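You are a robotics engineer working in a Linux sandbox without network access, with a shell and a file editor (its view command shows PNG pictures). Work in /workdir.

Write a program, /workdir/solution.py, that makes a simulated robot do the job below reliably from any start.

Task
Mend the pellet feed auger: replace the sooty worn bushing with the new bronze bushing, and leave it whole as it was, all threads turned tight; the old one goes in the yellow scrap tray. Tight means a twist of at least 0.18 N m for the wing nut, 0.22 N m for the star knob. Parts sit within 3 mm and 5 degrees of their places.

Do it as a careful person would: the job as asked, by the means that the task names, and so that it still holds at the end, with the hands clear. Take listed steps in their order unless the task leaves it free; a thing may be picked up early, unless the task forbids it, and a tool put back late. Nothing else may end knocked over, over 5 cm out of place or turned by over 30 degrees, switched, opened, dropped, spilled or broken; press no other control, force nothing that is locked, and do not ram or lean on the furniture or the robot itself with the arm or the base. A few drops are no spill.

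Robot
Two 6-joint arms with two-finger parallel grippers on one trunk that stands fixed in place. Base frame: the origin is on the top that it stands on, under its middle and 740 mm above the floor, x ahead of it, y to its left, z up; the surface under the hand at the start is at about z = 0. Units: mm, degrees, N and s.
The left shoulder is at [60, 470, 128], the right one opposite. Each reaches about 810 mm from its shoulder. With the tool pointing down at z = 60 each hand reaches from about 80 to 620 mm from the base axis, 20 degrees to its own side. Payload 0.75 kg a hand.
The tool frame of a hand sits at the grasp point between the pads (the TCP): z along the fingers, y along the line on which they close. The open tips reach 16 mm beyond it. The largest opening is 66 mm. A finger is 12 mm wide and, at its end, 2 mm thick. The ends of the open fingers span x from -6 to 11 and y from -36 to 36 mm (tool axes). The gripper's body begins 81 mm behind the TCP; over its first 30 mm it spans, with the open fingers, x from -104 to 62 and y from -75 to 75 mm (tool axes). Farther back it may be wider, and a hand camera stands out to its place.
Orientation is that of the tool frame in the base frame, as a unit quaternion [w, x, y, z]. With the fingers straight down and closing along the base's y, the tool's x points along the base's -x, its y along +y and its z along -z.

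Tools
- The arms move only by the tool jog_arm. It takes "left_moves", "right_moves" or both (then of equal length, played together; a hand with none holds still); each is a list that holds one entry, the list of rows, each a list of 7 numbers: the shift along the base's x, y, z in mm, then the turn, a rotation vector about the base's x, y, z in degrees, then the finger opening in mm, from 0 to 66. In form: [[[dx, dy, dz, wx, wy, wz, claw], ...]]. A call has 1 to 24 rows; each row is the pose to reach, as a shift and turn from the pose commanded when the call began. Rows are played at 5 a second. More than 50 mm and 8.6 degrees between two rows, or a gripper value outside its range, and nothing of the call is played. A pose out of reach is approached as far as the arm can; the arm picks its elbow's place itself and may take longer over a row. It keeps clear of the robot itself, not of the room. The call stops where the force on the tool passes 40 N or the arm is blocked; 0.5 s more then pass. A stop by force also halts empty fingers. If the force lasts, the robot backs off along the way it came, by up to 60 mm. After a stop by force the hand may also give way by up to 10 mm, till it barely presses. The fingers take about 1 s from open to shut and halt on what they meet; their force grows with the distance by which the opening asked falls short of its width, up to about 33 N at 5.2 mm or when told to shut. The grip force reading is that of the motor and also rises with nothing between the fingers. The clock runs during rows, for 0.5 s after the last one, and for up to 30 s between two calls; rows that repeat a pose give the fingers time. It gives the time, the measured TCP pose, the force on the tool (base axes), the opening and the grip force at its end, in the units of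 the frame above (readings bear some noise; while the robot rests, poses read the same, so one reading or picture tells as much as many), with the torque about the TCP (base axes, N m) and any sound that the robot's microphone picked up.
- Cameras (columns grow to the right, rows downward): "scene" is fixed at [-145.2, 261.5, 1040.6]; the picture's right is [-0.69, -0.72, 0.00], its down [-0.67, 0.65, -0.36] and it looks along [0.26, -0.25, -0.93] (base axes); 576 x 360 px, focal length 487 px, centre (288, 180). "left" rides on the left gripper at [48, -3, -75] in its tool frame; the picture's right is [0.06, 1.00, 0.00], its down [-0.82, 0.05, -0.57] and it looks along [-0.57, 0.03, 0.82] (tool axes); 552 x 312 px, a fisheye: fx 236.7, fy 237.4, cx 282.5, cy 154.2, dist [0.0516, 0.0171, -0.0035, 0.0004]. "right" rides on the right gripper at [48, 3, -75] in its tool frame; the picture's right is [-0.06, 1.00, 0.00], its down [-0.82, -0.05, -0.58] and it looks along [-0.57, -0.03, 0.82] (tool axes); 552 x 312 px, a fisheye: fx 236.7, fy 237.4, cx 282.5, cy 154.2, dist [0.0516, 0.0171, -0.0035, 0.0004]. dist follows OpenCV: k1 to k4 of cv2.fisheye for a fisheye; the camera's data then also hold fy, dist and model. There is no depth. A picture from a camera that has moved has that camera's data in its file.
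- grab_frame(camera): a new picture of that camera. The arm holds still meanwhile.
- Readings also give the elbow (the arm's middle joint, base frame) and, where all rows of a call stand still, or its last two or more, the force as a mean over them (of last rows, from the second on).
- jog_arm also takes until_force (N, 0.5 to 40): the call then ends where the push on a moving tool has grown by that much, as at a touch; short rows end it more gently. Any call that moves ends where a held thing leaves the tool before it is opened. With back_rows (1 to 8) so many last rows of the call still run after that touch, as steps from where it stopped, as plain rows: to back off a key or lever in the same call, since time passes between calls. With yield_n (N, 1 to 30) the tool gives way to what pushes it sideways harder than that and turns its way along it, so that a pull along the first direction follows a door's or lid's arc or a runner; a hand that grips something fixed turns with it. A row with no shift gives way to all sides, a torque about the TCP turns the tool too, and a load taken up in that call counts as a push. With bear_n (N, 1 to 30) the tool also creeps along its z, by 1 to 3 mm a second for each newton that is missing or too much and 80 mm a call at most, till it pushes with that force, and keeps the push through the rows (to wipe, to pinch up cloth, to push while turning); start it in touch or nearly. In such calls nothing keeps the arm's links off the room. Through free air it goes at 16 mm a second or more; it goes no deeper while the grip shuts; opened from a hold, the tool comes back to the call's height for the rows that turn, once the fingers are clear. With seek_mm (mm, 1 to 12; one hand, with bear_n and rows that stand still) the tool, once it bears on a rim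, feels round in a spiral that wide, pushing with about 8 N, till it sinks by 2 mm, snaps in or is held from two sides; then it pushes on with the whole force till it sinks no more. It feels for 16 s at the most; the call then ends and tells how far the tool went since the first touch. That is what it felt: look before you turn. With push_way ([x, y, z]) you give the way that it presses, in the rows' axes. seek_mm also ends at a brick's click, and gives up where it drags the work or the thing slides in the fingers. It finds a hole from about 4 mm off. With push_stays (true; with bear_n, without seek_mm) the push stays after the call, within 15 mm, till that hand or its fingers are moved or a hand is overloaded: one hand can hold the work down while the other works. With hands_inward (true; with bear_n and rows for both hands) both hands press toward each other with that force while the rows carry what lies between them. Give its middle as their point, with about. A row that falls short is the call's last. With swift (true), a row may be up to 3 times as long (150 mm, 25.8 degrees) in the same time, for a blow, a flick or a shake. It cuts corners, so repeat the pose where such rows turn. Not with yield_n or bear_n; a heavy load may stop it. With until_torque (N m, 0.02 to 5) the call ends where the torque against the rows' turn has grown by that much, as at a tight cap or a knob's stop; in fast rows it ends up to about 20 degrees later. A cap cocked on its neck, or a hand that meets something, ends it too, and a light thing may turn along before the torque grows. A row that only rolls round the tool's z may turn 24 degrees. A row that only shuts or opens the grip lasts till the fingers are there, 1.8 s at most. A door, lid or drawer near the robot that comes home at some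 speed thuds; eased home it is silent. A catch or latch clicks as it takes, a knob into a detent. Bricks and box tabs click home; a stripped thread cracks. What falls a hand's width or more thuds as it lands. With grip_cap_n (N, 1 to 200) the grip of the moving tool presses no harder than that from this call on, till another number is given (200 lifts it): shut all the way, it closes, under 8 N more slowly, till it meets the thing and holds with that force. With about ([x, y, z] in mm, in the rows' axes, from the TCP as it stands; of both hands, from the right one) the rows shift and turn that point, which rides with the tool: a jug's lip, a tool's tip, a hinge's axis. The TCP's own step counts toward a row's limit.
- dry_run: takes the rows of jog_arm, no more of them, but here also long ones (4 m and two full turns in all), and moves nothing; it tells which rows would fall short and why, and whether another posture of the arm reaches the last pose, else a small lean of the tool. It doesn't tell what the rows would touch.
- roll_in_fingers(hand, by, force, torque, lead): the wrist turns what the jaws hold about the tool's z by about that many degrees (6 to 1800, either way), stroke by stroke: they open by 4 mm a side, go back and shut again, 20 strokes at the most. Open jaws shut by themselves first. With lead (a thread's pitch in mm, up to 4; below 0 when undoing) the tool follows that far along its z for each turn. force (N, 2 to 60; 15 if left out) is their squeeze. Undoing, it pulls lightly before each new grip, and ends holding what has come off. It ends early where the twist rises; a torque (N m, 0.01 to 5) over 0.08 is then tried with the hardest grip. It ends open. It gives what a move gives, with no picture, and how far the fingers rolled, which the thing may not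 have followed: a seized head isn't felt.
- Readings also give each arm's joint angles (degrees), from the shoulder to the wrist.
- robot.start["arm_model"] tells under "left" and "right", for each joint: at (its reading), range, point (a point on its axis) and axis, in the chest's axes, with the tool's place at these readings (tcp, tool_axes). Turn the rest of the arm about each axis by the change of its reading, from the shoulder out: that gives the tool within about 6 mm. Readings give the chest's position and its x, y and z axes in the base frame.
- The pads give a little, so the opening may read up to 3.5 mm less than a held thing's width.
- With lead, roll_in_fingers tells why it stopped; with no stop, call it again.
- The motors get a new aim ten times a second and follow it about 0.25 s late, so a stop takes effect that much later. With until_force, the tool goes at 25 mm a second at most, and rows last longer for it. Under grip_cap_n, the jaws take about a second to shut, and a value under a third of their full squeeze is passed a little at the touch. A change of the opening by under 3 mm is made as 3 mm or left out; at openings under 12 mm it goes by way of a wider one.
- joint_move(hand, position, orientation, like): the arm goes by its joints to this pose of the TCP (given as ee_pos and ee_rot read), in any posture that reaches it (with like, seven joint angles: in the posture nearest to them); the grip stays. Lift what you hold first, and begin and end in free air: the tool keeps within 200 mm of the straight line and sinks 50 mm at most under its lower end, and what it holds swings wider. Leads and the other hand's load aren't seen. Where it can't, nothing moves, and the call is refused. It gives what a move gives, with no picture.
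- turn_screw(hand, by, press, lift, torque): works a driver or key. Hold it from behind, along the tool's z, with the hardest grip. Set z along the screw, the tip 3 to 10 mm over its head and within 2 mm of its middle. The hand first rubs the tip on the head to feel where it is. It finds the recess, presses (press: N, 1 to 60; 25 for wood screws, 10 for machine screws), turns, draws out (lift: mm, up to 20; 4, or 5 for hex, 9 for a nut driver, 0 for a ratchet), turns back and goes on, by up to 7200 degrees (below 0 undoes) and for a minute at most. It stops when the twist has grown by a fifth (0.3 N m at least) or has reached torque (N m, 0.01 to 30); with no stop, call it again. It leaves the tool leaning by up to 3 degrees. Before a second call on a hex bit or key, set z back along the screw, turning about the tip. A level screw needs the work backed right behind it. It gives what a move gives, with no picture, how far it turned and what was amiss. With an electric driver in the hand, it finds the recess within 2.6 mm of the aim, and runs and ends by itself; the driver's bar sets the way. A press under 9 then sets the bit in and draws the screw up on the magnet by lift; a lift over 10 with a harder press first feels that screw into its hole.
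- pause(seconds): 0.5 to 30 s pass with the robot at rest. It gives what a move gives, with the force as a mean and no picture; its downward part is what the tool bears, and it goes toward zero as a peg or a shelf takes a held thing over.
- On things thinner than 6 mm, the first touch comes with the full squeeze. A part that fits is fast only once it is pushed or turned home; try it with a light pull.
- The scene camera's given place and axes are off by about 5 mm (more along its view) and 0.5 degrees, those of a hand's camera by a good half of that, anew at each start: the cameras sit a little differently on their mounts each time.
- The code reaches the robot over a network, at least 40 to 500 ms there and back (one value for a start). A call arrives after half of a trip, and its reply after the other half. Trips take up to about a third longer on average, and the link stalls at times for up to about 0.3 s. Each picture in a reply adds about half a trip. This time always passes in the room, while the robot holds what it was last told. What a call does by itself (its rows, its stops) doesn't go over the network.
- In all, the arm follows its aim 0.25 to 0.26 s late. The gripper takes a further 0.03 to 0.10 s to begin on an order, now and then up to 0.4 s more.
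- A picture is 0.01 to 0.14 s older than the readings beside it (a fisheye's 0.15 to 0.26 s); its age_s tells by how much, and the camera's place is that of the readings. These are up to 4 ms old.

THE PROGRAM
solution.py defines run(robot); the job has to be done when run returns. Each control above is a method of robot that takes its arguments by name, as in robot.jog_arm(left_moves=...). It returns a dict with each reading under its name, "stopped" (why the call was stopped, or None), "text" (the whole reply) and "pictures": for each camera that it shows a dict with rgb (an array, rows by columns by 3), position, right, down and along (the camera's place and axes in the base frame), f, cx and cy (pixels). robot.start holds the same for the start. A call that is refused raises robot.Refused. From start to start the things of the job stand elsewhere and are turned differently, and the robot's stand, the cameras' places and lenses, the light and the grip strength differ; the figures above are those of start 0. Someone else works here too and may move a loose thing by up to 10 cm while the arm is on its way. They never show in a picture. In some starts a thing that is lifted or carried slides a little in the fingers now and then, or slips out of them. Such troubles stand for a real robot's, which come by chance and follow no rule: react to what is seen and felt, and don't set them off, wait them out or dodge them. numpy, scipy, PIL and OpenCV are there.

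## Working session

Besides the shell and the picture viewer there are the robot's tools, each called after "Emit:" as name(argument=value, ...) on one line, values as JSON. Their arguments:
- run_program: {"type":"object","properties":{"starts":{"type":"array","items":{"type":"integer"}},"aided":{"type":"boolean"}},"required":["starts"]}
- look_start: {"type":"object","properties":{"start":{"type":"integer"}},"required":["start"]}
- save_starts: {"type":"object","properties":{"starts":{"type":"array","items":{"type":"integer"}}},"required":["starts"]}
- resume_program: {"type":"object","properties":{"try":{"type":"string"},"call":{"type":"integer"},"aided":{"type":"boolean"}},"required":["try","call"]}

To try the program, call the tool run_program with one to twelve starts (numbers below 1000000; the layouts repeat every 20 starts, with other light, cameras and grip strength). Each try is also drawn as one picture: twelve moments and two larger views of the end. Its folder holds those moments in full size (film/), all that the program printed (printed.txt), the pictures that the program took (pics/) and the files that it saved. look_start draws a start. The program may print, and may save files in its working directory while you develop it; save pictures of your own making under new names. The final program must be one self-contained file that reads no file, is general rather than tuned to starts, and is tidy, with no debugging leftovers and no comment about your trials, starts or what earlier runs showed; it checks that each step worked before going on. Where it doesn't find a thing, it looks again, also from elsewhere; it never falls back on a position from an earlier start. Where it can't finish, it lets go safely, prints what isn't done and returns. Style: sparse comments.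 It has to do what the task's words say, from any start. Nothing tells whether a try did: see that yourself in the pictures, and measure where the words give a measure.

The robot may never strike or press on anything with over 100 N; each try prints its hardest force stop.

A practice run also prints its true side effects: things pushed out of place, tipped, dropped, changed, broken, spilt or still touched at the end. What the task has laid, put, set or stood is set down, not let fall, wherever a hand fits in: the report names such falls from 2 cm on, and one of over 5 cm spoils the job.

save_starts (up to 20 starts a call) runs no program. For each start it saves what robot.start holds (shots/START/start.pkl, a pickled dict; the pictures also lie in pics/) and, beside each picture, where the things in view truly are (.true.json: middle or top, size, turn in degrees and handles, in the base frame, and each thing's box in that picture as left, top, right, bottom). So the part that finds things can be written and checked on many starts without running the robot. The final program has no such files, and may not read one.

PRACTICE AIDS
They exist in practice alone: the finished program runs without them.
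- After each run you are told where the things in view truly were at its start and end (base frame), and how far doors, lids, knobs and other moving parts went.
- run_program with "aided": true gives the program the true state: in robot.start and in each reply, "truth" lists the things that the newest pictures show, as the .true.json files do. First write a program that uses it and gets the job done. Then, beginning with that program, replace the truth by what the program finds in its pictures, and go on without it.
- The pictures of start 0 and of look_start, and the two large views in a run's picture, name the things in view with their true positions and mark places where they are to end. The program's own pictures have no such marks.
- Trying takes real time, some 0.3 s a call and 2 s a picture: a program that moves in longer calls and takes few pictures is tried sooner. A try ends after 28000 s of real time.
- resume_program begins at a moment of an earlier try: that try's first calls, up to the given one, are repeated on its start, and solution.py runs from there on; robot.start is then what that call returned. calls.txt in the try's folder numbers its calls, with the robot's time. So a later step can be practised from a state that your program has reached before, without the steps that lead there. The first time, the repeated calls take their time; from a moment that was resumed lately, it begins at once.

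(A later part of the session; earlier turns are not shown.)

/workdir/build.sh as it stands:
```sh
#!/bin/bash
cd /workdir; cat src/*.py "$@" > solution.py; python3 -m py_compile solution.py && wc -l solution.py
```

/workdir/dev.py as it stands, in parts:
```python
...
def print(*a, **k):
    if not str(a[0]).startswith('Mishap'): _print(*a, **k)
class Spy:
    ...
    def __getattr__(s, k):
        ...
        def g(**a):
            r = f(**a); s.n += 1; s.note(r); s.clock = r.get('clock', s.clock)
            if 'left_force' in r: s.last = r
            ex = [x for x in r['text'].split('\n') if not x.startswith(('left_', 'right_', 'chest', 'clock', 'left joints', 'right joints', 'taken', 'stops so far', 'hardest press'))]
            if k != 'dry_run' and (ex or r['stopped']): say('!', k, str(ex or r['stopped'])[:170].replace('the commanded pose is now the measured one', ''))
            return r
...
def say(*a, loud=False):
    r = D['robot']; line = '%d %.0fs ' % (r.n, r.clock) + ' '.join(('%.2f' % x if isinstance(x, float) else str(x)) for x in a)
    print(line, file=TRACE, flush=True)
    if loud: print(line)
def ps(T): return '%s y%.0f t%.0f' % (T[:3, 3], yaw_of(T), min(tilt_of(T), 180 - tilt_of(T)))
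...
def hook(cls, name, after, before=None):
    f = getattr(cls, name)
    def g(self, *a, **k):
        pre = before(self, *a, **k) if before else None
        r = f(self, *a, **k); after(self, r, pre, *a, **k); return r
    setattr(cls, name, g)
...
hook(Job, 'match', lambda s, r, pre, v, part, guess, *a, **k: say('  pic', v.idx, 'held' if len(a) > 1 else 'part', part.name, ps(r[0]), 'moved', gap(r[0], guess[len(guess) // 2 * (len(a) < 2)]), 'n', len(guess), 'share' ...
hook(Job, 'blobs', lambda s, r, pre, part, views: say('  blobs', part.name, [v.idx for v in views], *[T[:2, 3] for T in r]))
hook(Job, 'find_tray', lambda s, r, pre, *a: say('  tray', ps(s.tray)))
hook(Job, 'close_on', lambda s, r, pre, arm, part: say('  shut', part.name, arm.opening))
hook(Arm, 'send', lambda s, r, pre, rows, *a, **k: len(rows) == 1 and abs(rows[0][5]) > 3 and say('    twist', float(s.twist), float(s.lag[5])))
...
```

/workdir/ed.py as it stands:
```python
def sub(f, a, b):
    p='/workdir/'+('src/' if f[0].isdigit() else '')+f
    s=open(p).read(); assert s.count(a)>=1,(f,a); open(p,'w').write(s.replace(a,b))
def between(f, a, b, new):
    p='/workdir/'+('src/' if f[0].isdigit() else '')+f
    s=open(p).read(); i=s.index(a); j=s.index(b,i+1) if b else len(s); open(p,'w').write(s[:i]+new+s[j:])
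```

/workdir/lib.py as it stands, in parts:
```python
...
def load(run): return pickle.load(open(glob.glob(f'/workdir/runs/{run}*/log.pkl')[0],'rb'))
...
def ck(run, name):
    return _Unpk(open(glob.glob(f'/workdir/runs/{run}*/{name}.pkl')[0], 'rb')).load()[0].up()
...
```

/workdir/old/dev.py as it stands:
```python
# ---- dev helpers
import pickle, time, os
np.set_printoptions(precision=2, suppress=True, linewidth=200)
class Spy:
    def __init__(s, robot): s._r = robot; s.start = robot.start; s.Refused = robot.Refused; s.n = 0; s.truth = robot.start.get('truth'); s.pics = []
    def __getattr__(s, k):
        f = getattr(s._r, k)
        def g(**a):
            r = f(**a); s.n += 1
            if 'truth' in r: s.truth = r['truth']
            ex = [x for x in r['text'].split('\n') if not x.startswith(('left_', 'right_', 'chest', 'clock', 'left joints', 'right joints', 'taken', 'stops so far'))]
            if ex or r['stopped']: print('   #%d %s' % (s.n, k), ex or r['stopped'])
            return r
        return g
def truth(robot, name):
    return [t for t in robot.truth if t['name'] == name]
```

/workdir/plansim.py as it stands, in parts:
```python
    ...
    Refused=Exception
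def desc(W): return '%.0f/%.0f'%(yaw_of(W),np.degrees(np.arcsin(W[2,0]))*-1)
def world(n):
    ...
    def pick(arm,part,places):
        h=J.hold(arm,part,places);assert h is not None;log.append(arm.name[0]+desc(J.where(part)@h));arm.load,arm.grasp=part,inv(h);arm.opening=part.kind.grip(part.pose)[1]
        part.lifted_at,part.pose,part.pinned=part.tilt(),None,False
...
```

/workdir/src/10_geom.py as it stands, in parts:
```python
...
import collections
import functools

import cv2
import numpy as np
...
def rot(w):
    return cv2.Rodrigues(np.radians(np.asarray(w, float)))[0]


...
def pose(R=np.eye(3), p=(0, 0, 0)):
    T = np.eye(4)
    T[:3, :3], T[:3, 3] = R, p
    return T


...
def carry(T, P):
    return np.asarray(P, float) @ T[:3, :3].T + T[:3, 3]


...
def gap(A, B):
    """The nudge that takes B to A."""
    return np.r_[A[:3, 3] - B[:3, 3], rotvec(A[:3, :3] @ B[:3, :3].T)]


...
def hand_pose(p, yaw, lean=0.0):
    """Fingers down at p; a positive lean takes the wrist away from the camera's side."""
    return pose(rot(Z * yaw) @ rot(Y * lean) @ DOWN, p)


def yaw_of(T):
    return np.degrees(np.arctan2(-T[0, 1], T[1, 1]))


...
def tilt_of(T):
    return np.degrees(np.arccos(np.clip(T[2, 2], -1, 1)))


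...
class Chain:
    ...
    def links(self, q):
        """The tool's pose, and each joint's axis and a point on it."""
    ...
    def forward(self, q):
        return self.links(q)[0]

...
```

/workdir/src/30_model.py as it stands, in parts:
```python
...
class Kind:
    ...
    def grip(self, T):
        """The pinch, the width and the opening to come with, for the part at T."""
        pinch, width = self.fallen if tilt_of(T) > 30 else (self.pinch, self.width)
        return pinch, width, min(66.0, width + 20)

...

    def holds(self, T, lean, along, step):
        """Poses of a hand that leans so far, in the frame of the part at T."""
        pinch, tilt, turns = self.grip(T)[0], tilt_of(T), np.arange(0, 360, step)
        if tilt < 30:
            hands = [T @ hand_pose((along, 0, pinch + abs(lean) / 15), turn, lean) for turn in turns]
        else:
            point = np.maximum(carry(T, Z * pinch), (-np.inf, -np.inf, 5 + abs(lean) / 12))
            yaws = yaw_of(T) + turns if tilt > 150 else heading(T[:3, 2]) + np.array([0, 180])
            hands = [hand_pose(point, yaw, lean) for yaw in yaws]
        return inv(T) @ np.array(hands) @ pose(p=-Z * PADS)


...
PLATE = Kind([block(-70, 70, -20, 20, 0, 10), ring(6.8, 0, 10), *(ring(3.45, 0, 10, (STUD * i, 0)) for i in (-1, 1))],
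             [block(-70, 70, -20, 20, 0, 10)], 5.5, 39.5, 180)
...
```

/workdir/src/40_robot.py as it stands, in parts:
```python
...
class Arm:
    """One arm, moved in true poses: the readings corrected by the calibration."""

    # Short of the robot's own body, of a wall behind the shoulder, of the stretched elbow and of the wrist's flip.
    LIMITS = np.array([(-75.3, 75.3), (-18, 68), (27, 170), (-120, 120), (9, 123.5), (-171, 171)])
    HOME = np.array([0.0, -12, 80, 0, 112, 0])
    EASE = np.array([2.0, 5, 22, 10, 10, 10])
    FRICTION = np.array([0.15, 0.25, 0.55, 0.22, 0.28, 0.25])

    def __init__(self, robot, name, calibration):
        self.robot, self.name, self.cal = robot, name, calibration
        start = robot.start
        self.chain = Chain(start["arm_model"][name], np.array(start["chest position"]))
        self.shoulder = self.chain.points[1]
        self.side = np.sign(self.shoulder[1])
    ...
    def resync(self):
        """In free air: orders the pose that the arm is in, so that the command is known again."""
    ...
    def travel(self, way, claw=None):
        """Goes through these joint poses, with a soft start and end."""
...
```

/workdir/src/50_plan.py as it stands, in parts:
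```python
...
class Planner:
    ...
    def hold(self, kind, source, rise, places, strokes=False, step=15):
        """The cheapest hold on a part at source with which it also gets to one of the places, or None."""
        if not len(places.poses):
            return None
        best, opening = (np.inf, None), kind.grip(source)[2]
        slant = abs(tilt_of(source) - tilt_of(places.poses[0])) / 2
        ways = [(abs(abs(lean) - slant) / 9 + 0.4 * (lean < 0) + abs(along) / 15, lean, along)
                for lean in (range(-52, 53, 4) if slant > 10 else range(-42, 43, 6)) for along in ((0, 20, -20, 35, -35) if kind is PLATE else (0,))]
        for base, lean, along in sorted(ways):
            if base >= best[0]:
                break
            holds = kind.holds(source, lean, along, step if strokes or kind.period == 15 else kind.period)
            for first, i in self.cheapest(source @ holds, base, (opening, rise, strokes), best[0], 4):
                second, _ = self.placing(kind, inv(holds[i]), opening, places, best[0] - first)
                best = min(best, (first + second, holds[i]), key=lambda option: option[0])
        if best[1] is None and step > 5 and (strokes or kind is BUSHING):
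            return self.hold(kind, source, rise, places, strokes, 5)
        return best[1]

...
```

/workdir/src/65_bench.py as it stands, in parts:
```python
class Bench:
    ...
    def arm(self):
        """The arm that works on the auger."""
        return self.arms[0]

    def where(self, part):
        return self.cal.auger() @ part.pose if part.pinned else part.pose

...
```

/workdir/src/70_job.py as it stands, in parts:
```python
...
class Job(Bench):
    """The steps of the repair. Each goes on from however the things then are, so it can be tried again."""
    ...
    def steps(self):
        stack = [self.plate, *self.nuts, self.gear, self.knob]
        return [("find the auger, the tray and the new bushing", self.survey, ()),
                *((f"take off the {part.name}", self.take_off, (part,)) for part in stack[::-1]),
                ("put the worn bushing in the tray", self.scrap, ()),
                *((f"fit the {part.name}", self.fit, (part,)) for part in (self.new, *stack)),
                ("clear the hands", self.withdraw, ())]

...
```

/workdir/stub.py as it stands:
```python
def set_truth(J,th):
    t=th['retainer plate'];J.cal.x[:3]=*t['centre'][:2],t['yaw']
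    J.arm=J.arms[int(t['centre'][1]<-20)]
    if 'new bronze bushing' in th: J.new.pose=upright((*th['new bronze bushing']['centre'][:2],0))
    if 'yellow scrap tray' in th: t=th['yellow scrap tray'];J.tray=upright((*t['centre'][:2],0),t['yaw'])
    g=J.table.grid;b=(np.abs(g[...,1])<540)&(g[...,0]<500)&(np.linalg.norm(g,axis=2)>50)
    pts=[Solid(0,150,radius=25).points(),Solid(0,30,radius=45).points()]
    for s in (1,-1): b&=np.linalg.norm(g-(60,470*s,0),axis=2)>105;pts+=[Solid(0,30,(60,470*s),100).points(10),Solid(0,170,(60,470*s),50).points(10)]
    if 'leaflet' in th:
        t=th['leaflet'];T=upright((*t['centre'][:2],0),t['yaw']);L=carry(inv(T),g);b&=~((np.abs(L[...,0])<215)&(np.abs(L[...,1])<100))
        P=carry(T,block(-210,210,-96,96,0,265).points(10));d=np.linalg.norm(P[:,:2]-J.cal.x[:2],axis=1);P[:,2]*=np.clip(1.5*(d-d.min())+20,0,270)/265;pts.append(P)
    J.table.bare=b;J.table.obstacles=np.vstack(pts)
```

Emit:
run_program(starts=[1])

```text
start 1: the program ran to its end; ended at 44 s after 226 calls; force stops 0; side effects: none; picture: runs/028_start1/film.png
truly, at the start (base frame, mm): new bronze bushing middle [286.0, -25.0, 12.0], turned 1.0 degrees; retainer plate middle [115.0, -110.0, 111.0], turned 90.0 degrees; drive gear middle [115.0, -110.0, 143.0], turned 90.0 degrees; wing nut middle [115.0, -165.0, 126.0], turned 90.0 degrees; wing nut middle [115.0, -55.0, 126.0], turned 90.0 degrees; star knob middle [115.0, -110.0, 164.0], turned 90.0 degrees; sooty worn bushing middle [115.0, -110.0, 94.0], turned 90.0 degrees; yellow scrap tray inside top [120.0, 180.0, 4.0], turned 90.0 degrees
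truly, at the end (base frame, mm): new bronze bushing middle [286.0, -25.0, 12.0], turned 1.0 degrees; retainer plate middle [115.0, -110.0, 111.0], turned 90.0 degrees; drive gear middle [115.0, -110.0, 143.0], turned 90.0 degrees; wing nut middle [115.0, -165.0, 126.0], turned 90.0 degrees; wing nut middle [115.0, -55.0, 126.0], turned 90.0 degrees; star knob middle [115.0, -110.0, 164.0], turned 90.0 degrees; yellow scrap tray inside top [120.0, 180.0, 4.0], turned 90.0 degrees; yellow scrap tray middle [120.0, 180.0, 13.0], turned 90.0 degrees
-15 125 0 75 ..BBBBB [  68. -226.  132.] | -15 125 0 110 ..BBBBB [  65. -337.  178.] | -15 125 40 75 ..BBBBB [ -55. -206.  174.] | -15 125 -40 75 ..BBBBB [ 193. -215.  174.] | 
-5 110 0 75 ..BBBBB [  71. -147.  155.] | -5 110 0 110 ..BBBBB [  67. -262.  191.] | -5 110 40 75 ..BBBBB [ -52. -131.  198.] | -5 110 -40 75 ..BBBBB [ 196. -140.  198.] | 
5 100 0 75 ..BBBBB [ 73. -95. 144.] | 5 100 0 110 ..BBBBB [  69. -209.  180.] | 5 100 40 75 ..BBBBB [-50. -79. 188.] | 5 100 -40 75 ..BBBBB [197. -88. 188.] | 
15 90 0 75 ..BBBBB [ 75. -45. 125.] | 15 90 0 110 ..BBBBB [  71. -160.  161.] | 15 90 40 75 ..BBBBB [-49. -29. 169.] | 15 90 -40 75 ..BBBBB [199. -38. 168.] | 
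25 80 0 75 ..BBBBB [76.  0. 97.] | 25 80 0 110 ..BBBBB [  72. -114.  133.] | 25 80 40 75 ..BBBBB [-47.  16. 141.] | 25 80 -40 75 ..BBBBB [201.   8. 141.] | 
35 70 0 75 ..BBBBB [78. 40. 62.] | 35 70 0 110 ..BBBBB [ 74. -74.  98.] | 35 70 40 75 ..BBBBB [-46.  56. 106.] | 35 70 -40 75 ..BBBBB [202.  48. 106.] | 
5 70 0 75 ..BBBBB [ 77.   5. 326.] | 5 70 0 110 ..BBBBB [  72. -112.  300.] | 5 70 40 75 ..BBBBB [-48.  -2. 370.] | 5 70 -40 75 ..BBBBB [200. -11. 370.] | 
-15 90 0 75 ..BBBBB [  73. -101.  338.] | -15 90 0 110 ..BBBBB [  69. -218.  312.] | -15 90 40 75 ..BBBBB [ -51. -108.  381.] | -15 90 -40 75 ..BBBBB [ 196. -117.  381.] | 
right hand would fall short: row 1 (row 1: the arm would meet the robot's body; short by 44.0 mm and 21.0 degrees; no clear posture reaches the last pose from here; it does with the tool turned by [-4.0, 27.0, 13.0] degrees about the base axes)
```

```bash
cd /workdir && grep -n "hardest press" runs/02[0-6]*/trace.txt | awk -F: '{k=$1; n=$0; sub(/.*so far: /,"",n); if (k!=pk || n!=pn) print; pk=k; pn=n}' | cut -c1-200 | head; cat > t_a.py <<'E'
from plansim import *
np.set_printoptions(precision=0)
for run in ('025_start41','026_start61'):
    M=pickle.load(open(f'runs/{run}/moves.pkl','rb'));J=ck(run,'ck_1');c=J.arm.chain
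    for i,m in enumerate(M):
        if m[0]=='right' and min(m[2][1],m[3][1])<-19: print(run[-2:],i,m[2],m[3]-m[2],'elbow',c.links(m[3])[2][2])
E
python3 t_a.py | head -50; grep -c "    mv" runs/025_start41/trace.txt; grep -n "    mv\|hardest press" runs/025_start41/trace.txt | awk '/mv/{n++} /hardest/{print n; exit}'
```

```text
runs/025_start41/trace.txt:75:97 170s ! jog_arm ['the left upper arm leant on something, up to 38 N', 'hardest press of base, trunk or arm so far: 37 N', 'stopped in row 7 (left hand): the arm was blo
runs/025_start41/trace.txt:77:98 171s ! joint_move ['hardest press of base, trunk or arm so far: 37 N']
runs/025_start41/trace.txt:78:99 172s ! jog_arm ['the left upper arm leant on something, up to 52 N', 'hardest press of base, trunk or arm so far: 51 N', 'stopped in row 2 (left hand): the arm was blo
runs/025_start41/trace.txt:81:100 173s ! joint_move ['the left upper arm leant on something, up to 22 N', 'hardest press of base, trunk or arm so far: 51 N']
41 10 [ 53. -31. 100.  -3. 116.  -2.] [ 1.  0. -0.  0.  0.  1.] elbow [  -2. -554.  416.]
41 11 [  9. -20.  91.  -3. 113.  -2.] [-0.  0. -1. -0.  0. -0.] elbow [  17. -477.  431.]
41 25 [ 55. -32. 100.  -3. 116.  -1.] [ 0. -0. -0.  0. -0. -0.] elbow [  -1. -557.  415.]
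41 26 [ 11. -20.  92.  -3. 113.  -1.] [ 1. -0.  0.  0. -0.  0.] elbow [  14. -479.  430.]
41 54 [ 55. -32. 100.  -2. 116.  -2.] [-0. -0.  1.  0. -0. -0.] elbow [  -4. -559.  414.]
41 55 [ 10. -20.  92.  -2. 113.  -2.] [ 0. -0.  1. -0. -1.  0.] elbow [  11. -479.  430.]
41 95 [ 61. -37. 139.   2.  71. -30.] [ 0.  1. -0.  0.  0. -0.] elbow [  -2. -583.  405.]
41 96 [ 61. -29. 151.   3.  51. -32.] [-1.  0. -0.  0.  0. -1.] elbow [  15. -550.  420.]
41 99 [ 65. -23. 147.  -2.  57. -24.] [ 0.  0. -0. -0.  0.  1.] elbow [  34. -526.  428.]
41 100 [ 65. -31. 135.  -2.  76. -24.] [ 0.  0. -0. -0.  0.  0.] elbow [  18. -563.  416.]
41 189 [  72.  -32.  124.   14.   91. -101.] [ 0.  0.  0. -1.  0.  0.] elbow [  26. -571.  415.]
41 190 [  72.  -19.  148.   18.   57. -113.] [-0. -0. -0. -0.  0.  0.] elbow [  46. -512.  431.]
41 194 [  75.  -24.  134.   12.   78. -126.] [ 0.  0. -0. -0. -0.  0.] elbow [  43. -535.  426.]
41 195 [ 75. -29. 135.  17.  34. -29.] [ 0. -0. -0. -0.  0.  0.] elbow [  35. -561.  419.]
41 196 [ 75. -27. 140.  21.  27. -34.] [-0. -0. -0.  1.  1. -0.] elbow [  38. -549.  423.]
41 197 [ 75. -23. 145.  30.  20. -44.] [-0.  0. -0.  0.  0. -0.] elbow [  44. -528.  428.]
41 198 [ 75. -29. 135.  17.  35. -29.] [-0.  0. -0.  0.  1. -0.] elbow [  35. -558.  420.]
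41 199 [ 74. -30. 132.  16.  40. -28.] [ 0.  0.  0. -0.  0.  0.] elbow [  34. -563.  418.]
200
38
```

```bash
cd /workdir && cat > exp_body.py <<'E'
def run(robot):
    J=Job(robot)
    for a in J.arms:
      a.travel([np.array([55.,5,80,0,90,0])]);a.resync()
      here=a.chain.forward(a.q+a.lag)
      for q1,q2,q3,q4 in ((-15,125,0,75),(-25,135,15,35),(15,90,0,90)):
        s=''
        for q0 in np.arange(75.75,78.1,.25):
            G=a.chain.forward(np.array([q0,q1,q2,q3,q4,0.]))
            t=robot.dry_run(**{a.name+'_moves':[[[float(v) for v in (*gap(G,here),52)]]]})['text']
            s+='.' if 'every' in t else 'B' if 'body' in t else 'O' if 'other arm' in t else '?'
        print(a.name,q1,s)
      a.travel([np.array([0.,-10,80,0,90,0])])
E
./build.sh exp_body.py
```

```text
1806 solution.py
```

Emit:
run_program(starts=[1,21])

```text
start 1: the program ran to its end; ended at 25 s after 66 calls; force stops 0; side effects: none; picture: runs/029_start1/film.png
truly, at the start (base frame, mm): new bronze bushing middle [286.0, -25.0, 12.0], turned 1.0 degrees; retainer plate middle [115.0, -110.0, 111.0], turned 90.0 degrees; drive gear middle [115.0, -110.0, 143.0], turned 90.0 degrees; wing nut middle [115.0, -165.0, 126.0], turned 90.0 degrees; wing nut middle [115.0, -55.0, 126.0], turned 90.0 degrees; star knob middle [115.0, -110.0, 164.0], turned 90.0 degrees; sooty worn bushing middle [115.0, -110.0, 94.0], turned 90.0 degrees; yellow scrap tray inside top [120.0, 180.0, 4.0], turned 90.0 degrees
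truly, at the end (base frame, mm): new bronze bushing middle [286.0, -25.0, 12.0], turned 1.0 degrees; retainer plate middle [115.0, -110.0, 111.0], turned 90.0 degrees; drive gear middle [115.0, -110.0, 143.0], turned 90.0 degrees; wing nut middle [115.0, -165.0, 126.0], turned 90.0 degrees; wing nut middle [115.0, -55.0, 126.0], turned 90.0 degrees; star knob middle [115.0, -110.0, 164.0], turned 90.0 degrees; yellow scrap tray inside top [120.0, 180.0, 4.0], turned 90.0 degrees
left -15 ......BBBB
left -25 .......BBB
left 15 .....BBBBB
right -15 ......BBBB
right -25 ......BBBB
right 15 .....BBBBB

start 21: the program ran to its end; ended at 35 s after 66 calls; force stops 0; side effects: none; picture: runs/029_start21/film.png
truly, at the start (base frame, mm): new bronze bushing middle [286.0, -25.0, 12.0], turned 1.0 degrees; retainer plate middle [115.0, -110.0, 111.0], turned 90.0 degrees; drive gear middle [115.0, -110.0, 143.0], turned 90.0 degrees; wing nut middle [115.0, -165.0, 126.0], turned 90.0 degrees; wing nut middle [115.0, -55.0, 126.0], turned 90.0 degrees; star knob middle [115.0, -110.0, 164.0], turned 90.0 degrees; yellow scrap tray inside top [120.0, 180.0, 4.0], turned 90.0 degrees
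truly, at the end (base frame, mm): new bronze bushing middle [286.0, -25.0, 12.0], turned 1.0 degrees; retainer plate middle [115.0, -110.0, 111.0], turned 90.0 degrees; drive gear middle [115.0, -110.0, 143.0], turned 90.0 degrees; wing nut middle [115.0, -165.0, 126.0], turned 90.0 degrees; wing nut middle [115.0, -55.0, 126.0], turned 90.0 degrees; star knob middle [115.0, -110.0, 164.0], turned 90.0 degrees; yellow scrap tray inside top [120.0, 180.0, 4.0], turned 90.0 degrees
left -15 ......BBBB
left -25 .......BBB
left 15 .....BBBBB
right -15 ......BBBB
right -25 ......BBBB
right 15 .....BBBBB
```

```bash
cd /workdir && python3 - <<'E'
from ed import *
sub('40_robot.py','(-75.3, 75.3)','(-76, 76)')
sub('40_robot.py','np.array([2.0, 5, 22','np.array([1.5, 5, 22')
between('30_model.py','    def holds(','        else:','''    def holds(self, T, step, lean, along, cant):
        """Poses of a hand, in the frame of the part at T, that leans so far ahead and cants so far sideways."""
        pinch, tilt, turns = self.grip(T)[0], tilt_of(T), np.arange(0, 360, step)
        if tilt < 30:
            point = pose(rot(X * cant), (along, 0, pinch + abs(lean) / 15 + abs(cant) / 3))
            hands = [T @ point @ hand_pose((0, 0, 0), turn, lean) for turn in turns]
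''')
between('50_plan.py','        ways = [','            for first, i in','''        leans = range(-52, 53, 4) if slant > 10 else range(-42, 43, 6)
        ways = itertools.product(leans, *(((0, 15, -15, 30, -30), (0, 6, -6)) if kind is PLATE else ((0,), (0,))))
        ways = [(abs(abs(lean) - slant) / 9 + 0.4 * (lean < 0) + abs(along) / 10 + abs(cant) / 3, lean, along, cant) for lean, along, cant in ways]
        for base, *way in sorted(ways):
            if base >= best[0]:
                break
            holds = kind.holds(source, step if strokes or kind.period == 15 else kind.period, *way)
''')
sub('10_geom.py','import functools\n','import functools\nimport itertools\n')
sub('plansim.py',"return '%.0f/%.0f'%(yaw_of(W),np.degrees(np.arcsin(W[2,0]))*-1)","return '%.0f/%.0f'%(yaw_of(W),np.degrees(np.arcsin(W[2,0]))*-1)+('c%.0f'%np.degrees(np.arcsin(W[2,1])) if abs(W[2,1])>.02 else '')")
sub('plansim.py',"log.append(arm.name[0]+desc(J.where(part)@h));","log.append(arm.name[0]+desc(J.where(part)@h)+('a%.0f'%carry(h,Z*12)[0] if part is J.plate else ''));")
E
python3 plansim.py 025_start41 026_start61 1 0 12 | cut -c1-520
```

```text
025_start41 8s 135/18 >160,-300 -90/18; r-45/-18 >240,-240 45/-18; 150/12 >240,-340 -60/12; 165/18 >320,-300 30/18; r-90/-24c-6a0 >280,-420 30/-24c-6; r0/-42 >115,184 -44/-42; r60/-12 >113,-107 -15/-12; r30/-24c-6a0 >113,-107 -90/-24c-6; r30/18 >113,-52 165/18; r-60/12 >114,-162 135/12; r45/-18 >113,-107 -45/-18; r-150/12 >113,-107 165/12;
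026_start61 3s 134/18 >140,-280 180/18; r-46/-18 >220,-340 45/-18; 149/12 >220,-240 60/12; 164/18 >300,-280 30/18; FAIL take off the retainer plate AssertionError()
1 8s 165/12 >160,-280 180/12; r-30/-12 >220,-360 30/-12; 135/12 >240,-260 60/12; 180/18 >260,-180 60/18; r-90/-18c-6a0 >320,-280 90/-18c-6; r-0/-36 >120,168 -45/-36; r60/-12 >115,-110 -15/-12; r90/-18c-6a0 >115,-110 -90/-18c-6; r60/18 >115,-55 180/18; r60/12 >115,-165 135/12; r30/-12 >115,-110 -30/-12; r180/12 >115,-110 165/12;
0 10s -0/-12 >140,280 -90/-12; l45/-18 >60,220 15/-18; 15/-6 >200,340 -90/-6; -15/-18 >240,460 30/-18; l-90/12c-6a0 >240,-120 -30/12c-6; l-0/-36 >140,-206 60/-36; l75/-12 >135,60 0/-12; l-30/12c-6a0 >135,60 -90/12c-6; l30/-18 >135,5 -15/-18; l-90/-6 >135,115 15/-6; l15/-18 >135,60 45/-18; l-90/-12 >135,60 -15/-12;
12 11s -0/-12 >140,280 -90/-12; l45/-18 >60,240 15/-18; -0/-12 >200,240 180/-12; -15/-18 >160,340 -90/-18; l-90/12c-6a0 >240,-120 -30/12c-6; l-0/-36 >140,-206 60/-36; l90/-12 >135,60 -0/-12; l-30/12c-6a0 >135,60 -90/12c-6; l-90/-18 >135,5 -15/-18; l180/-12 >135,115 15/-12; l-0/-18 >135,60 30/-18; l-90/-12 >135,60 -15/-12;
```

```bash
cd /workdir && cat > t_a.py <<'E'
from plansim import *
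for q1 in (-18,-28):
  Arm.LIMITS[1,0]=q1
  for x in (115,110,105,100,95,90):
    J,log=world(1);J.cal.x[0]=x
    try:
        for what,step,args in J.steps()[1:6]: step(*args)
    except Exception as e: log.append('FAIL '+what)
    print(q1,x,*log[::2])
E
python3 t_a.py
```

```text
-18 115 165/12 r-30/-12 135/12 180/18 r-90/-18c-6a0
-18 110 165/12 r-45/-18 135/12 180/18 r-90/-24c-6a0
-18 105 135/18 r-45/-18 150/12 165/18 r-90/-30c-6a0
-18 100 165/18 r-45/-18 150/12 165/18 FAIL take off the retainer plate
-18 95 165/18 r-30/-18 165/12 180/24 FAIL take off the retainer plate
-18 90 165/18 r-45/-24 150/18 180/24 FAIL take off the retainer plate
-28 115 150/12 r-30/-12 120/12 180/18 r-90/-18c-6a0
-28 110 165/12 r-45/-18 135/12 180/18 r-90/-24c-6a0
-28 105 135/18 r-45/-18 135/12 165/18 r-90/-30c-6a0
-28 100 165/18 r-45/-18 150/12 165/18 r90/42c6a0
-28 95 165/18 r-30/-18 165/12 180/24 r90/42c6a-15
-28 90 165/18 r-45/-24 150/18 180/24 FAIL take off the retainer plate
```

```bash
cd /workdir && python3 - <<'E'
from ed import *
sub('dev.py',"hook(Job, 'close_on'","hook(Job, 'see_tray', lambda s, r, pre, *a: say('  tray seen', ps(s.tray)))\nhook(Job, 'close_on'")
sub('dev.py',"'hardest press'","'hardest press', 'hardest press of'")
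sub('dev.py',"if not x.startswith(","if not x.strip().startswith(")
sub('dev.py',"*[T[:2, 3] for T in r]","*[T[:2, 3] for T in r[:5]]")
E
./build.sh dev.py; cat cfg.py
```

```text
1897 solution.py
CFG=dict()
```

Emit:
run_program(starts=[61,54,56], aided=true)

```text
start 61: the program ran to its end; ended at 2987 s after 2351 calls; force stops 0; side effects: auger knob is still touched; picture: runs/030_start61/film.png
truly, at the start (base frame, mm): new bronze bushing middle [286.0, -25.0, 12.0], turned 1.0 degrees; retainer plate middle [115.0, -110.0, 111.0], turned 90.0 degrees; drive gear middle [115.0, -110.0, 143.0], turned 90.0 degrees; wing nut middle [115.0, -165.0, 126.0], turned 90.0 degrees; wing nut middle [115.0, -55.0, 126.0], turned 90.0 degrees; star knob middle [115.0, -110.0, 164.0], turned 90.0 degrees; yellow scrap tray inside top [120.0, 180.0, 4.0], turned 90.0 degrees
truly, at the end (base frame, mm): new bronze bushing middle [115.0, -110.0, 94.0], turned -9.0 degrees; retainer plate middle [114.0, -109.0, 111.0], turned 90.0 degrees; drive gear middle [115.0, -110.0, 143.0], turned 90.0 degrees; wing nut middle [115.0, -165.0, 126.0], turned 107.0 degrees; wing nut middle [115.0, -55.0, 126.0], turned 125.0 degrees; star knob middle [115.0, -110.0, 167.0], turned -75.0 degrees; sooty worn bushing middle [120.0, 181.0, 16.0], turned 45.0 degrees; yellow scrap tray inside top [120.0, 180.0, 4.0], turned 90.0 degrees; leaflet middle [-210.0, -82.0, 133.0], turned 82.0 degrees; yellow scrap tray middle [120.0, 180.0, 13.0], turned 90.0 degrees
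209 359s MISHAP 4 the first wing nut does not turn
837 1237s MISHAP 12 the star knob does not run down its thread
1215 1662s MISHAP 12 the star knob does not run down its thread
1266 1749s MISHAP 12 no way to bring the star knob to its seat
1304 1806s MISHAP 12 the fingers lost the star knob
1314 1818s MISHAP 12 the star knob is not to be seen
1611 2158s MISHAP 12 the star knob does not run down its thread
1952 2554s MISHAP 12 the star knob does not run down its thread
2350 2986s MISHAP 12 the star knob does not run down its thread
2350 2986s FAILED 12 fit the star knob Trouble('gave up')
real 1708 s, cpu 78 s

start 54: the program ran to its end; ended at 963 s after 625 calls; force stops 0; side effects: none; picture: runs/030_start54/film.png
truly, at the start (base frame, mm): new bronze bushing middle [129.0, 98.0, 12.0], turned -89.0 degrees; retainer plate middle [235.0, 60.0, 111.0], turned -90.0 degrees; drive gear middle [235.0, 60.0, 143.0], turned -90.0 degrees; wing nut middle [235.0, 115.0, 126.0], turned -90.0 degrees; wing nut middle [235.0, 5.0, 126.0], turned -90.0 degrees; star knob middle [235.0, 60.0, 164.0], turned -90.0 degrees; yellow scrap tray inside top [166.0, -105.0, 4.0], turned -121.0 degrees; leaflet middle [434.0, 33.0, 133.0], turned -106.0 degrees; yellow scrap tray middle [166.0, -105.0, 13.0], turned -121.0 degrees
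truly, at the end (base frame, mm): retainer plate middle [236.0, 61.0, 111.0], turned -90.0 degrees; drive gear middle [235.0, 60.0, 143.0], turned -90.0 degrees; wing nut middle [235.0, 115.0, 126.0], turned -85.0 degrees; wing nut middle [235.0, 5.0, 126.0], turned -100.0 degrees; star knob middle [235.0, 60.0, 164.0], turned 29.0 degrees; sooty worn bushing middle [173.0, -95.0, 16.0], turned -151.0 degrees; yellow scrap tray inside top [166.0, -105.0, 4.0], turned -121.0 degrees; enamel mug middle [600.0, 640.0, 40.0], turned 50.0 degrees
624 963s DONE
real 593 s, cpu 54 s

start 56: the program ran to its end; ended at 1168 s after 621 calls; force stops 0; side effects: none; picture: runs/030_start56/film.png
truly, at the start (base frame, mm): new bronze bushing middle [108.0, -15.0, 12.0], turned 96.0 degrees; retainer plate middle [285.0, 110.0, 111.0], turned -90.0 degrees; drive gear middle [285.0, 110.0, 143.0], turned -90.0 degrees; wing nut middle [285.0, 165.0, 126.0], turned -90.0 degrees; wing nut middle [285.0, 55.0, 126.0], turned -90.0 degrees; star knob middle [285.0, 110.0, 164.0], turned -90.0 degrees; yellow scrap tray inside top [280.0, -180.0, 4.0], turned -90.0 degrees; leaflet middle [474.0, 128.0, 133.0], turned -82.0 degrees; yellow scrap tray middle [280.0, -180.0, 13.0], turned -90.0 degrees
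truly, at the end (base frame, mm): retainer plate middle [284.0, 111.0, 111.0], turned -90.0 degrees; drive gear middle [285.0, 110.0, 143.0], turned -90.0 degrees; wing nut middle [285.0, 165.0, 126.0], turned -73.0 degrees; wing nut middle [285.0, 55.0, 126.0], turned -84.0 degrees; star knob middle [285.0, 110.0, 164.0], turned 44.0 degrees; sooty worn bushing middle [282.0, -146.0, 16.0], turned 113.0 degrees; yellow scrap tray inside top [280.0, -180.0, 4.0], turned -90.0 degrees; yellow scrap tray middle [280.0, -180.0, 13.0], turned -90.0 degrees
620 1168s DONE
real 695 s, cpu 58 s
```

```bash
cd /workdir && awk '/STEP 12/{f=1} f' runs/030_start61/trace.txt | grep -v "op 4[45]\.\| twist " | sed 's/  */ /g; s/\[ /[/g' | cut -c1-150 | head -64; awk '/STEP 12/{f=1} f' runs/030_start61/trace.txt | grep " twist " | head -30 | awk '{printf "%s:%s/%s ", $1,$4,$5}'
```

```text
535 904s STEP 12 fit the star knob
536 906s mv [110. -111.4 226.9] y-44 t18 err [-0.3 -1.3 0.2 0.3 -0.1 -0.1] op 50.40 F [0.5 0.1 -3.8] tw -0.03
537 911s mv [163.9 -281.1 227.2] y-150 t18 err [0.4 -0.8 -1.3 -0. 0.2 -0.2] op 50.40 F [4.3 6.8 2.1] tw 0.01
538 913s mv [161.7 -279.1 68.7] y-150 t18 err [-1.8 1.4 0.3 0.3 -0.1 0. ] op 50.40 F [0.4 1.9 4.1] tw 0.03
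540 914s pic 57 part star knob [158.8 -283.7 -1.4] y-90 t0 moved [-10.4 -4.3 -1.7 0. -0. 24.1] n 10 share 0.87 [([164.0, -287.0, 15.0], 30.0, 0)]
541 917s mv [161.7 -281.5 32.2] y-150 t18 err [-0.3 0.3 0.5 0.2 -0.1 -0. ] op 50.40 F [0.7 2.4 4.1] tw 0.05
542 918s shut star knob 29.30
543 920s mv [161.9 -281.6 67.1] y-150 t18 err [0.5 0.1 0.8 0.2 0.3 0. ] op 29.30 F [-0.7 1.2 -6.7] tw 0.02
545 921s pic 58 held star knob [6.4 0.1 31.4] y-59 t18 moved [-0.7 0. -0.8 -0. -0.2 0.3] n 1 share 0.71 [([164.0, -286.0, 51.0], 30.0, 0)]
546 924s mv [161.7 -282.1 227.1] y-150 t18 err [-0.3 -0.9 -0.5 0.3 -0.3 0.3] op 29.30 F [-0.9 -1.1 -4.5] tw -0.02
547 926s mv [110.2 -108. 207.6] y136 t18 err [-0. 1.4 -0.2 -0.2 -0. 0.1] op 29.30 F [-2.7 -7.4 -2.9] tw 0.05
549 927s pic 59 auger True 0.76 213 corr [0.1 -0.1 -0.2 -0. 0. 0. ] at [111.2 -107.8 208.2] y136 t18
549 927s pic 59 held star knob [6.7 -0. 31.7] y-59 t19 moved [0.3 -0.1 0.3 -0.1 1.7 -0.3] n 1 share 0.82 [([116.0, -109.0, 192.0], -45.0, 0)]
550 928s mv [111.4 -109.3 199.8] y135 t19 err [0.9 0.8 -0.3 0.1 -0.1 -0.2] op 29.30 F [2.5 9.6 2.6] tw -0.00
551 929s mv [110.9 -109.8 199.6] y136 t19 err [0.4 0.4 -0.5 -0.1 0.1 0.1] op 29.30 F [1.4 8.7 1. ] tw 0.01
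552 930s mv [110.7 -110.2 199.8] y136 t19 err [0.2 -0.1 -0.3 -0.1 0.1 0.1] op 29.30 F [3.9 9.1 2.3] tw 0.00
553 932s mv [111.2 -109.9 194.3] y135 t20 err [0.6 0.3 3.7 0.4 -0.2 -0.2] op 29.30 F [1.7 -0.2 14.1] tw 0.01
553 932s gate MISS [0.5 -0.8] 0.70 next [-0.3 0.6]
554 932s mv [109.5 -110.4 199. ] y136 t19 err [-1.7 -0.5 -0.3 -0.4 -0.1 0.5] op 29.30 F [-0.3 1.5 -5.2] tw 0.02
555 933s mv [110.7 -111.3 202.8] y135 t20 err [0.7 -0.9 2.7 0.3 -0. 0. ] op 29.30 F [0.5 -2.6 -5.9] tw 0.06
556 934s mv [111. -110.7 200.5] y135 t19 err [1.1 -0.3 0.4 -0. -0. -0.1] op 29.30 F [0.2 -1.3 1.2] tw -0.00
557 935s mv [110.7 -110.2 199.2] y135 t19 err [0.8 0.3 -0.9 -0.1 0. -0. ] op 29.30 F [-0.4 -1.1 1.9] tw 0.01
558 937s mv [109.4 -110.1 190.5] y136 t20 err [-0.1 0.8 -0.1 0.3 -0.1 0.3] op 29.30 F [1.7 4.6 4.8] tw 0.03
558 937s gate passed [0.3 1.2] 0.70 next [0. 0.9]
559 938s mv [109.3 -109.2 188.1] y135 t20 err [-0.4 1. -0. 0.1 0. -0.3] op 29.40 F [1.1 3. 5.5] tw -0.01
560 939s ! jog_arm ['stopped in row 3 (right hand): the torque grew by the amount asked; ']
560 939s mv [109.5 -109.3 188. ] y121 t19 err [0.4 -0. -1.4 38.3 -39.1 155.7] op 29.80 F [-0.4 0.5 0. ] tw -0.05
576 955s shut star knob 32.50
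577 956s ! jog_arm ['stopped in row 3 (right hand): the torque grew by the amount asked; ']
577 956s mv [110. -109.3 191.5] y119 t20 err [0.4 0.6 1.8 38.4 -39. 153.4] op 33.00 F [-0.3 -0.7 3.9] tw -0.08
594 973s shut star knob 31.60
595 974s ! jog_arm ['stopped in row 3 (right hand): the torque grew by the amount asked; ']
595 974s mv [109.9 -109.6 188.5] y123 t19 err [0.4 0.3 -0.9 38.5 -39.1 157.7] op 30.40 F [0.9 1.7 -0.4] tw -0.11
609 988s shut star knob 32.40
610 992s mv [108.1 -107.4 190.3] y-42 t20 err [-1.5 2.5 1.2 0.9 -0.6 2.3] op 29.80 F [0.9 4.6 2.1] tw 0.18
612 995s shut star knob 30.00
613 999s mv [108.8 -108.6 187. ] y-42 t19 err [-0.8 1.3 -1.5 0.4 -0.8 2.2] op 29.50 F [-0.7 -2. -5.4] tw 0.15
615 1003s shut star knob 29.40
616 1007s mv [110.2 -109.6 186.5] y-42 t19 err [0.6 0.3 -1.4 0.2 -0.8 2.2] op 29.40 F [1.8 1.6 -0.1] tw 0.22
621 1014s shut star knob 29.40
622 1015s ! jog_arm ['stopped in row 3 (right hand): the torque grew by the amount asked; ']
622 1015s mv [109.8 -109.2 187. ] y121 t19 err [0.2 0.8 -0.3 38.2 -38.9 155.7] op 30.00 F [1.3 4.3 0.5] tw -0.08
639 1031s shut star knob 32.50
640 1032s ! jog_arm ['stopped in row 3 (right hand): the torque grew by the amount asked; ']
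640 1032s mv [109.4 -108.8 187.5] y124 t19 err [-0.2 1.2 0.6 39.1 -39.8 158.1] op 32.90 F [0.2 0.2 0.8] tw -0.10
657 1049s shut star knob 31.70
658 1053s mv [109.9 -109.4 186.1] y-43 t20 err [0.4 0.5 -0.5 0.8 -0.5 2. ] op 29.40 F [1.7 1.9 1.2] tw 0.17
662 1059s shut star knob 29.40
663 1060s ! jog_arm ['stopped in row 3 (right hand): the torque grew by the amount asked; ']
663 1060s mv [110.1 -109.6 187.5] y128 t19 err [0.5 0.3 1.5 40. -40.4 161.9] op 29.60 F [-1.3 -0.1 1.1] tw -0.09
678 1075s shut star knob 32.20
679 1076s ! jog_arm ['stopped in row 3 (right hand): the torque grew by the amount asked; ']
679 1076s mv [109.7 -109.2 187. ] y124 t19 err [0.1 0.7 1.3 39.2 -39.6 158.7] op 31.70 F [0.7 -1.5 -0.6] tw -0.04
696 1093s shut star knob 32.20
697 1094s ! jog_arm ['stopped in row 3 (right hand): the torque grew by the amount asked; ']
697 1094s mv [110.2 -109.7 184.9] y124 t19 err [0.7 0.2 -0.6 39.2 -40. 158.8] op 32.50 F [1.2 0.9 -0.2] tw -0.06
715 1112s shut star knob 32.50
716 1113s ! jog_arm ['stopped in row 3 (right hand): the torque grew by the amount asked; ']
716 1113s mv [110. -109.8 186.5] y125 t19 err [0.4 0.1 1.3 39.4 -40.2 159.8] op 32.80 F [-0.4 -1.3 0.1] tw -0.21
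734 1130s shut star knob 29.40
735 1132s ! jog_arm ['stopped in row 3 (right hand): the torque grew by the amount asked; ']
735 1132s mv [110.7 -111. 183. ] y122 t19 err [1.1 -1.1 -1.9 38.6 -38.7 156.9] op 29.80 F [-1.6 -3.6 1.2] tw -0.07
750 1146s shut star knob 32.50
751 1147s ! jog_arm ['stopped in row 3 (right hand): the torque grew by the amount asked; ']
561:0.32/3.57 562:0.28/3.06 563:0.25/2.98 564:0.26/3.09 565:0.21/2.86 566:0.28/2.79 567:0.17/2.24 568:0.15/2.39 569:0.18/2.39 570:0.16/2.04 571:0.11/2.00 572:0.12/1.89 578:0.32/3.25 579:0.29/3.41 580:0.23/3.22 581:0.26/2.94 582:0.21/2.87 583:0.24/2.83 584:0.17/2.72 585:0.15/2.60 586:0.17/2.78 587:0.14/2.23 588:0.08/1.89 589:0.01/1.89 596:0.28/3.08 597:0.28/2.88 598:0.33/2.95 599:0.24/2.70 600:0.24/2.58 601:0.16/2.33 
```

```bash
cd /workdir && for r in 030_start56 030_start54 024_start40 030_start61; do echo $r; awk '/STEP 9 /{f=1} /STEP 12/{if(FILENAME~/61/) exit} f' runs/$r/trace.txt | awk '/STEP/{printf "\n  %s %s: ",$4,$NF} / twist /{printf "%s/%s ",$4,$5} /    mv/&&/op (1[12]|29|3[0-2])\./{printf "[%s] ",$NF}' | cut -c1-400; echo; done
```

```text
030_start56

  9 nut: [0.02] [0.03] [0.01] [-0.06] [0.09] [0.06] [0.04] [0.09] [0.09] [-0.08] 0.31/-3.19 0.42/-3.70 0.52/-4.04 0.59/-4.84 
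  10 nut: [0.01] [-0.02] [-0.04] [0.05] [0.01] [0.03] [0.04] [0.01] [0.04] [0.02] [0.07] [-0.11] 0.24/-2.38 0.30/-2.50 0.39/-3.22 0.43/-3.42 0.46/-4.23 0.58/-4.61 
  11 gear: 
  12 knob: [0.00] [-0.01] [0.01] [0.06] [-0.03] [-0.03] [0.05] [0.04] [0.05] [0.06] [0.10] [0.08] [0.09] [-0.01] [0.06] [0.02] [0.04] [0.10] [-0.24] 0.30/-3.86 0.43/-4.69 0.52/-5.31 0.67/-6.33 
  13 hands: 

030_start54

  9 nut: [-0.00] [-0.03] [-0.04] [0.05] [-0.03] [-0.07] [0.06] [0.01] [-0.04] [0.03] [0.00] [-0.03] [0.01] [-0.03] [-0.06] [0.04] [0.02] [0.00] [0.07] [-0.00] [0.02] [0.03] [-0.03] [0.05] [0.03] [-0.03] [0.03] [-0.15] 0.22/-2.56 0.28/-2.99 0.36/-3.42 0.39/-3.75 0.49/-4.35 0.55/-5.00 
  10 nut: [0.04] [0.04] [-0.02] [0.00] [-0.02] [-0.02] [-0.01] [0.01] [0.02] [0.08] [0.04] [0.04] [0.05] [0.03] [0.03] [0.04] [0.03] [0.05] [0.04] [0.06] [0.07] [-0.09] 0.28/-2.40 0.27/-2.94 0.35/-3.26 0.42/-3.31 0.53/-4.25 0.59/-4.43 
  11 gear: 
  12 knob: [-0.05] [-0.03] [0.02] [0.02] [0.02] [0.01] [0.05] [-0.06] [0.04] [0.05] [0.03] [0.02] [0.05] [0.04] [0.02] [0.05] [0.05] [0.04] [0.07] [0.10] [-0.25] 0.29/-3.52 0.37/-4.01 0.53/-4.82 0.66/-5.68 
  13 hands: 

024_start40

  9 nut: [0.03] [0.03] [-0.01] [0.01] [-0.01] [-0.04] [0.01] [-0.02] [0.05] [-0.07] [-0.08] [0.01] [-0.04] [-0.06] [-0.04] [-0.05] [-0.07] [0.03] [0.03] [0.04] [0.01] [-0.00] [0.01] [0.03] [0.06] [-0.01] [0.02] [0.03] [0.02] [0.02] [0.06] [0.10] [0.05] [0.01] [0.04] [0.06] [0.05] [0.19] [-0.04] 0.29/-2.73 0.31/-2.76 0.22/-2.28 0.14/-2.27 0.09/-1.96 0.03/-1.55 0.10/-1.91 0.38/-3.43 0.45/-3.99 0.51/
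  10 nut: [0.06] [0.08] [0.05] [-0.04] [-0.06] [0.05] [0.10] [0.04] [0.03] [0.09] [-0.07] [0.04] [-0.07] [0.01] [0.01] [0.01] [-0.03] [-0.00] [0.00] [0.02] [0.04] [0.06] [0.07] [0.11] [0.07] [0.05] [0.11] [0.09] [0.05] [0.04] [0.06] [0.05] [0.08] [-0.12] 0.38/-2.87 0.47/-3.39 0.53/-3.70 0.70/-4.71 
  11 gear: 
  12 knob: [0.02] [0.01] [0.00] [0.01] [-0.04] [0.02] [0.01] [-0.02] [0.12] [0.16] [0.12] [0.14] [0.14] [0.14] [0.14] [0.18] [0.08] [0.12] [0.09] [0.17] [-0.21] 0.31/-3.40 0.44/-3.98 0.50/-4.37 0.65/-5.52 
  13 hands: 

030_start61

  9 nut: [-0.03] [-0.07] [0.09] [0.08] [-0.10] [0.05] [-0.03] [-0.00] [0.01] [-0.00] [-0.00] [0.02] [-0.01] [0.05] [-0.04] [0.01] [-0.03] [0.00] [0.12] [0.08] [0.06] [0.07] [0.11] [0.05] [0.05] [0.02] [0.06] [0.05] [0.05] 0.35/2.96 0.43/3.61 0.54/3.98 0.59/4.43 
  10 nut: [-0.02] [-0.04] [0.01] [0.05] [-0.08] [0.03] [0.02] [0.01] [0.06] [0.01] [0.01] [0.03] [0.03] [0.01] [0.04] [0.11] [0.05] [0.16] [0.10] [0.10] [0.14] [0.10] [0.01] [0.10] [0.00] [0.03] 0.33/2.47 0.38/2.72 0.42/3.44 0.52/4.24 0.70/5.07 
  11 gear: 
```

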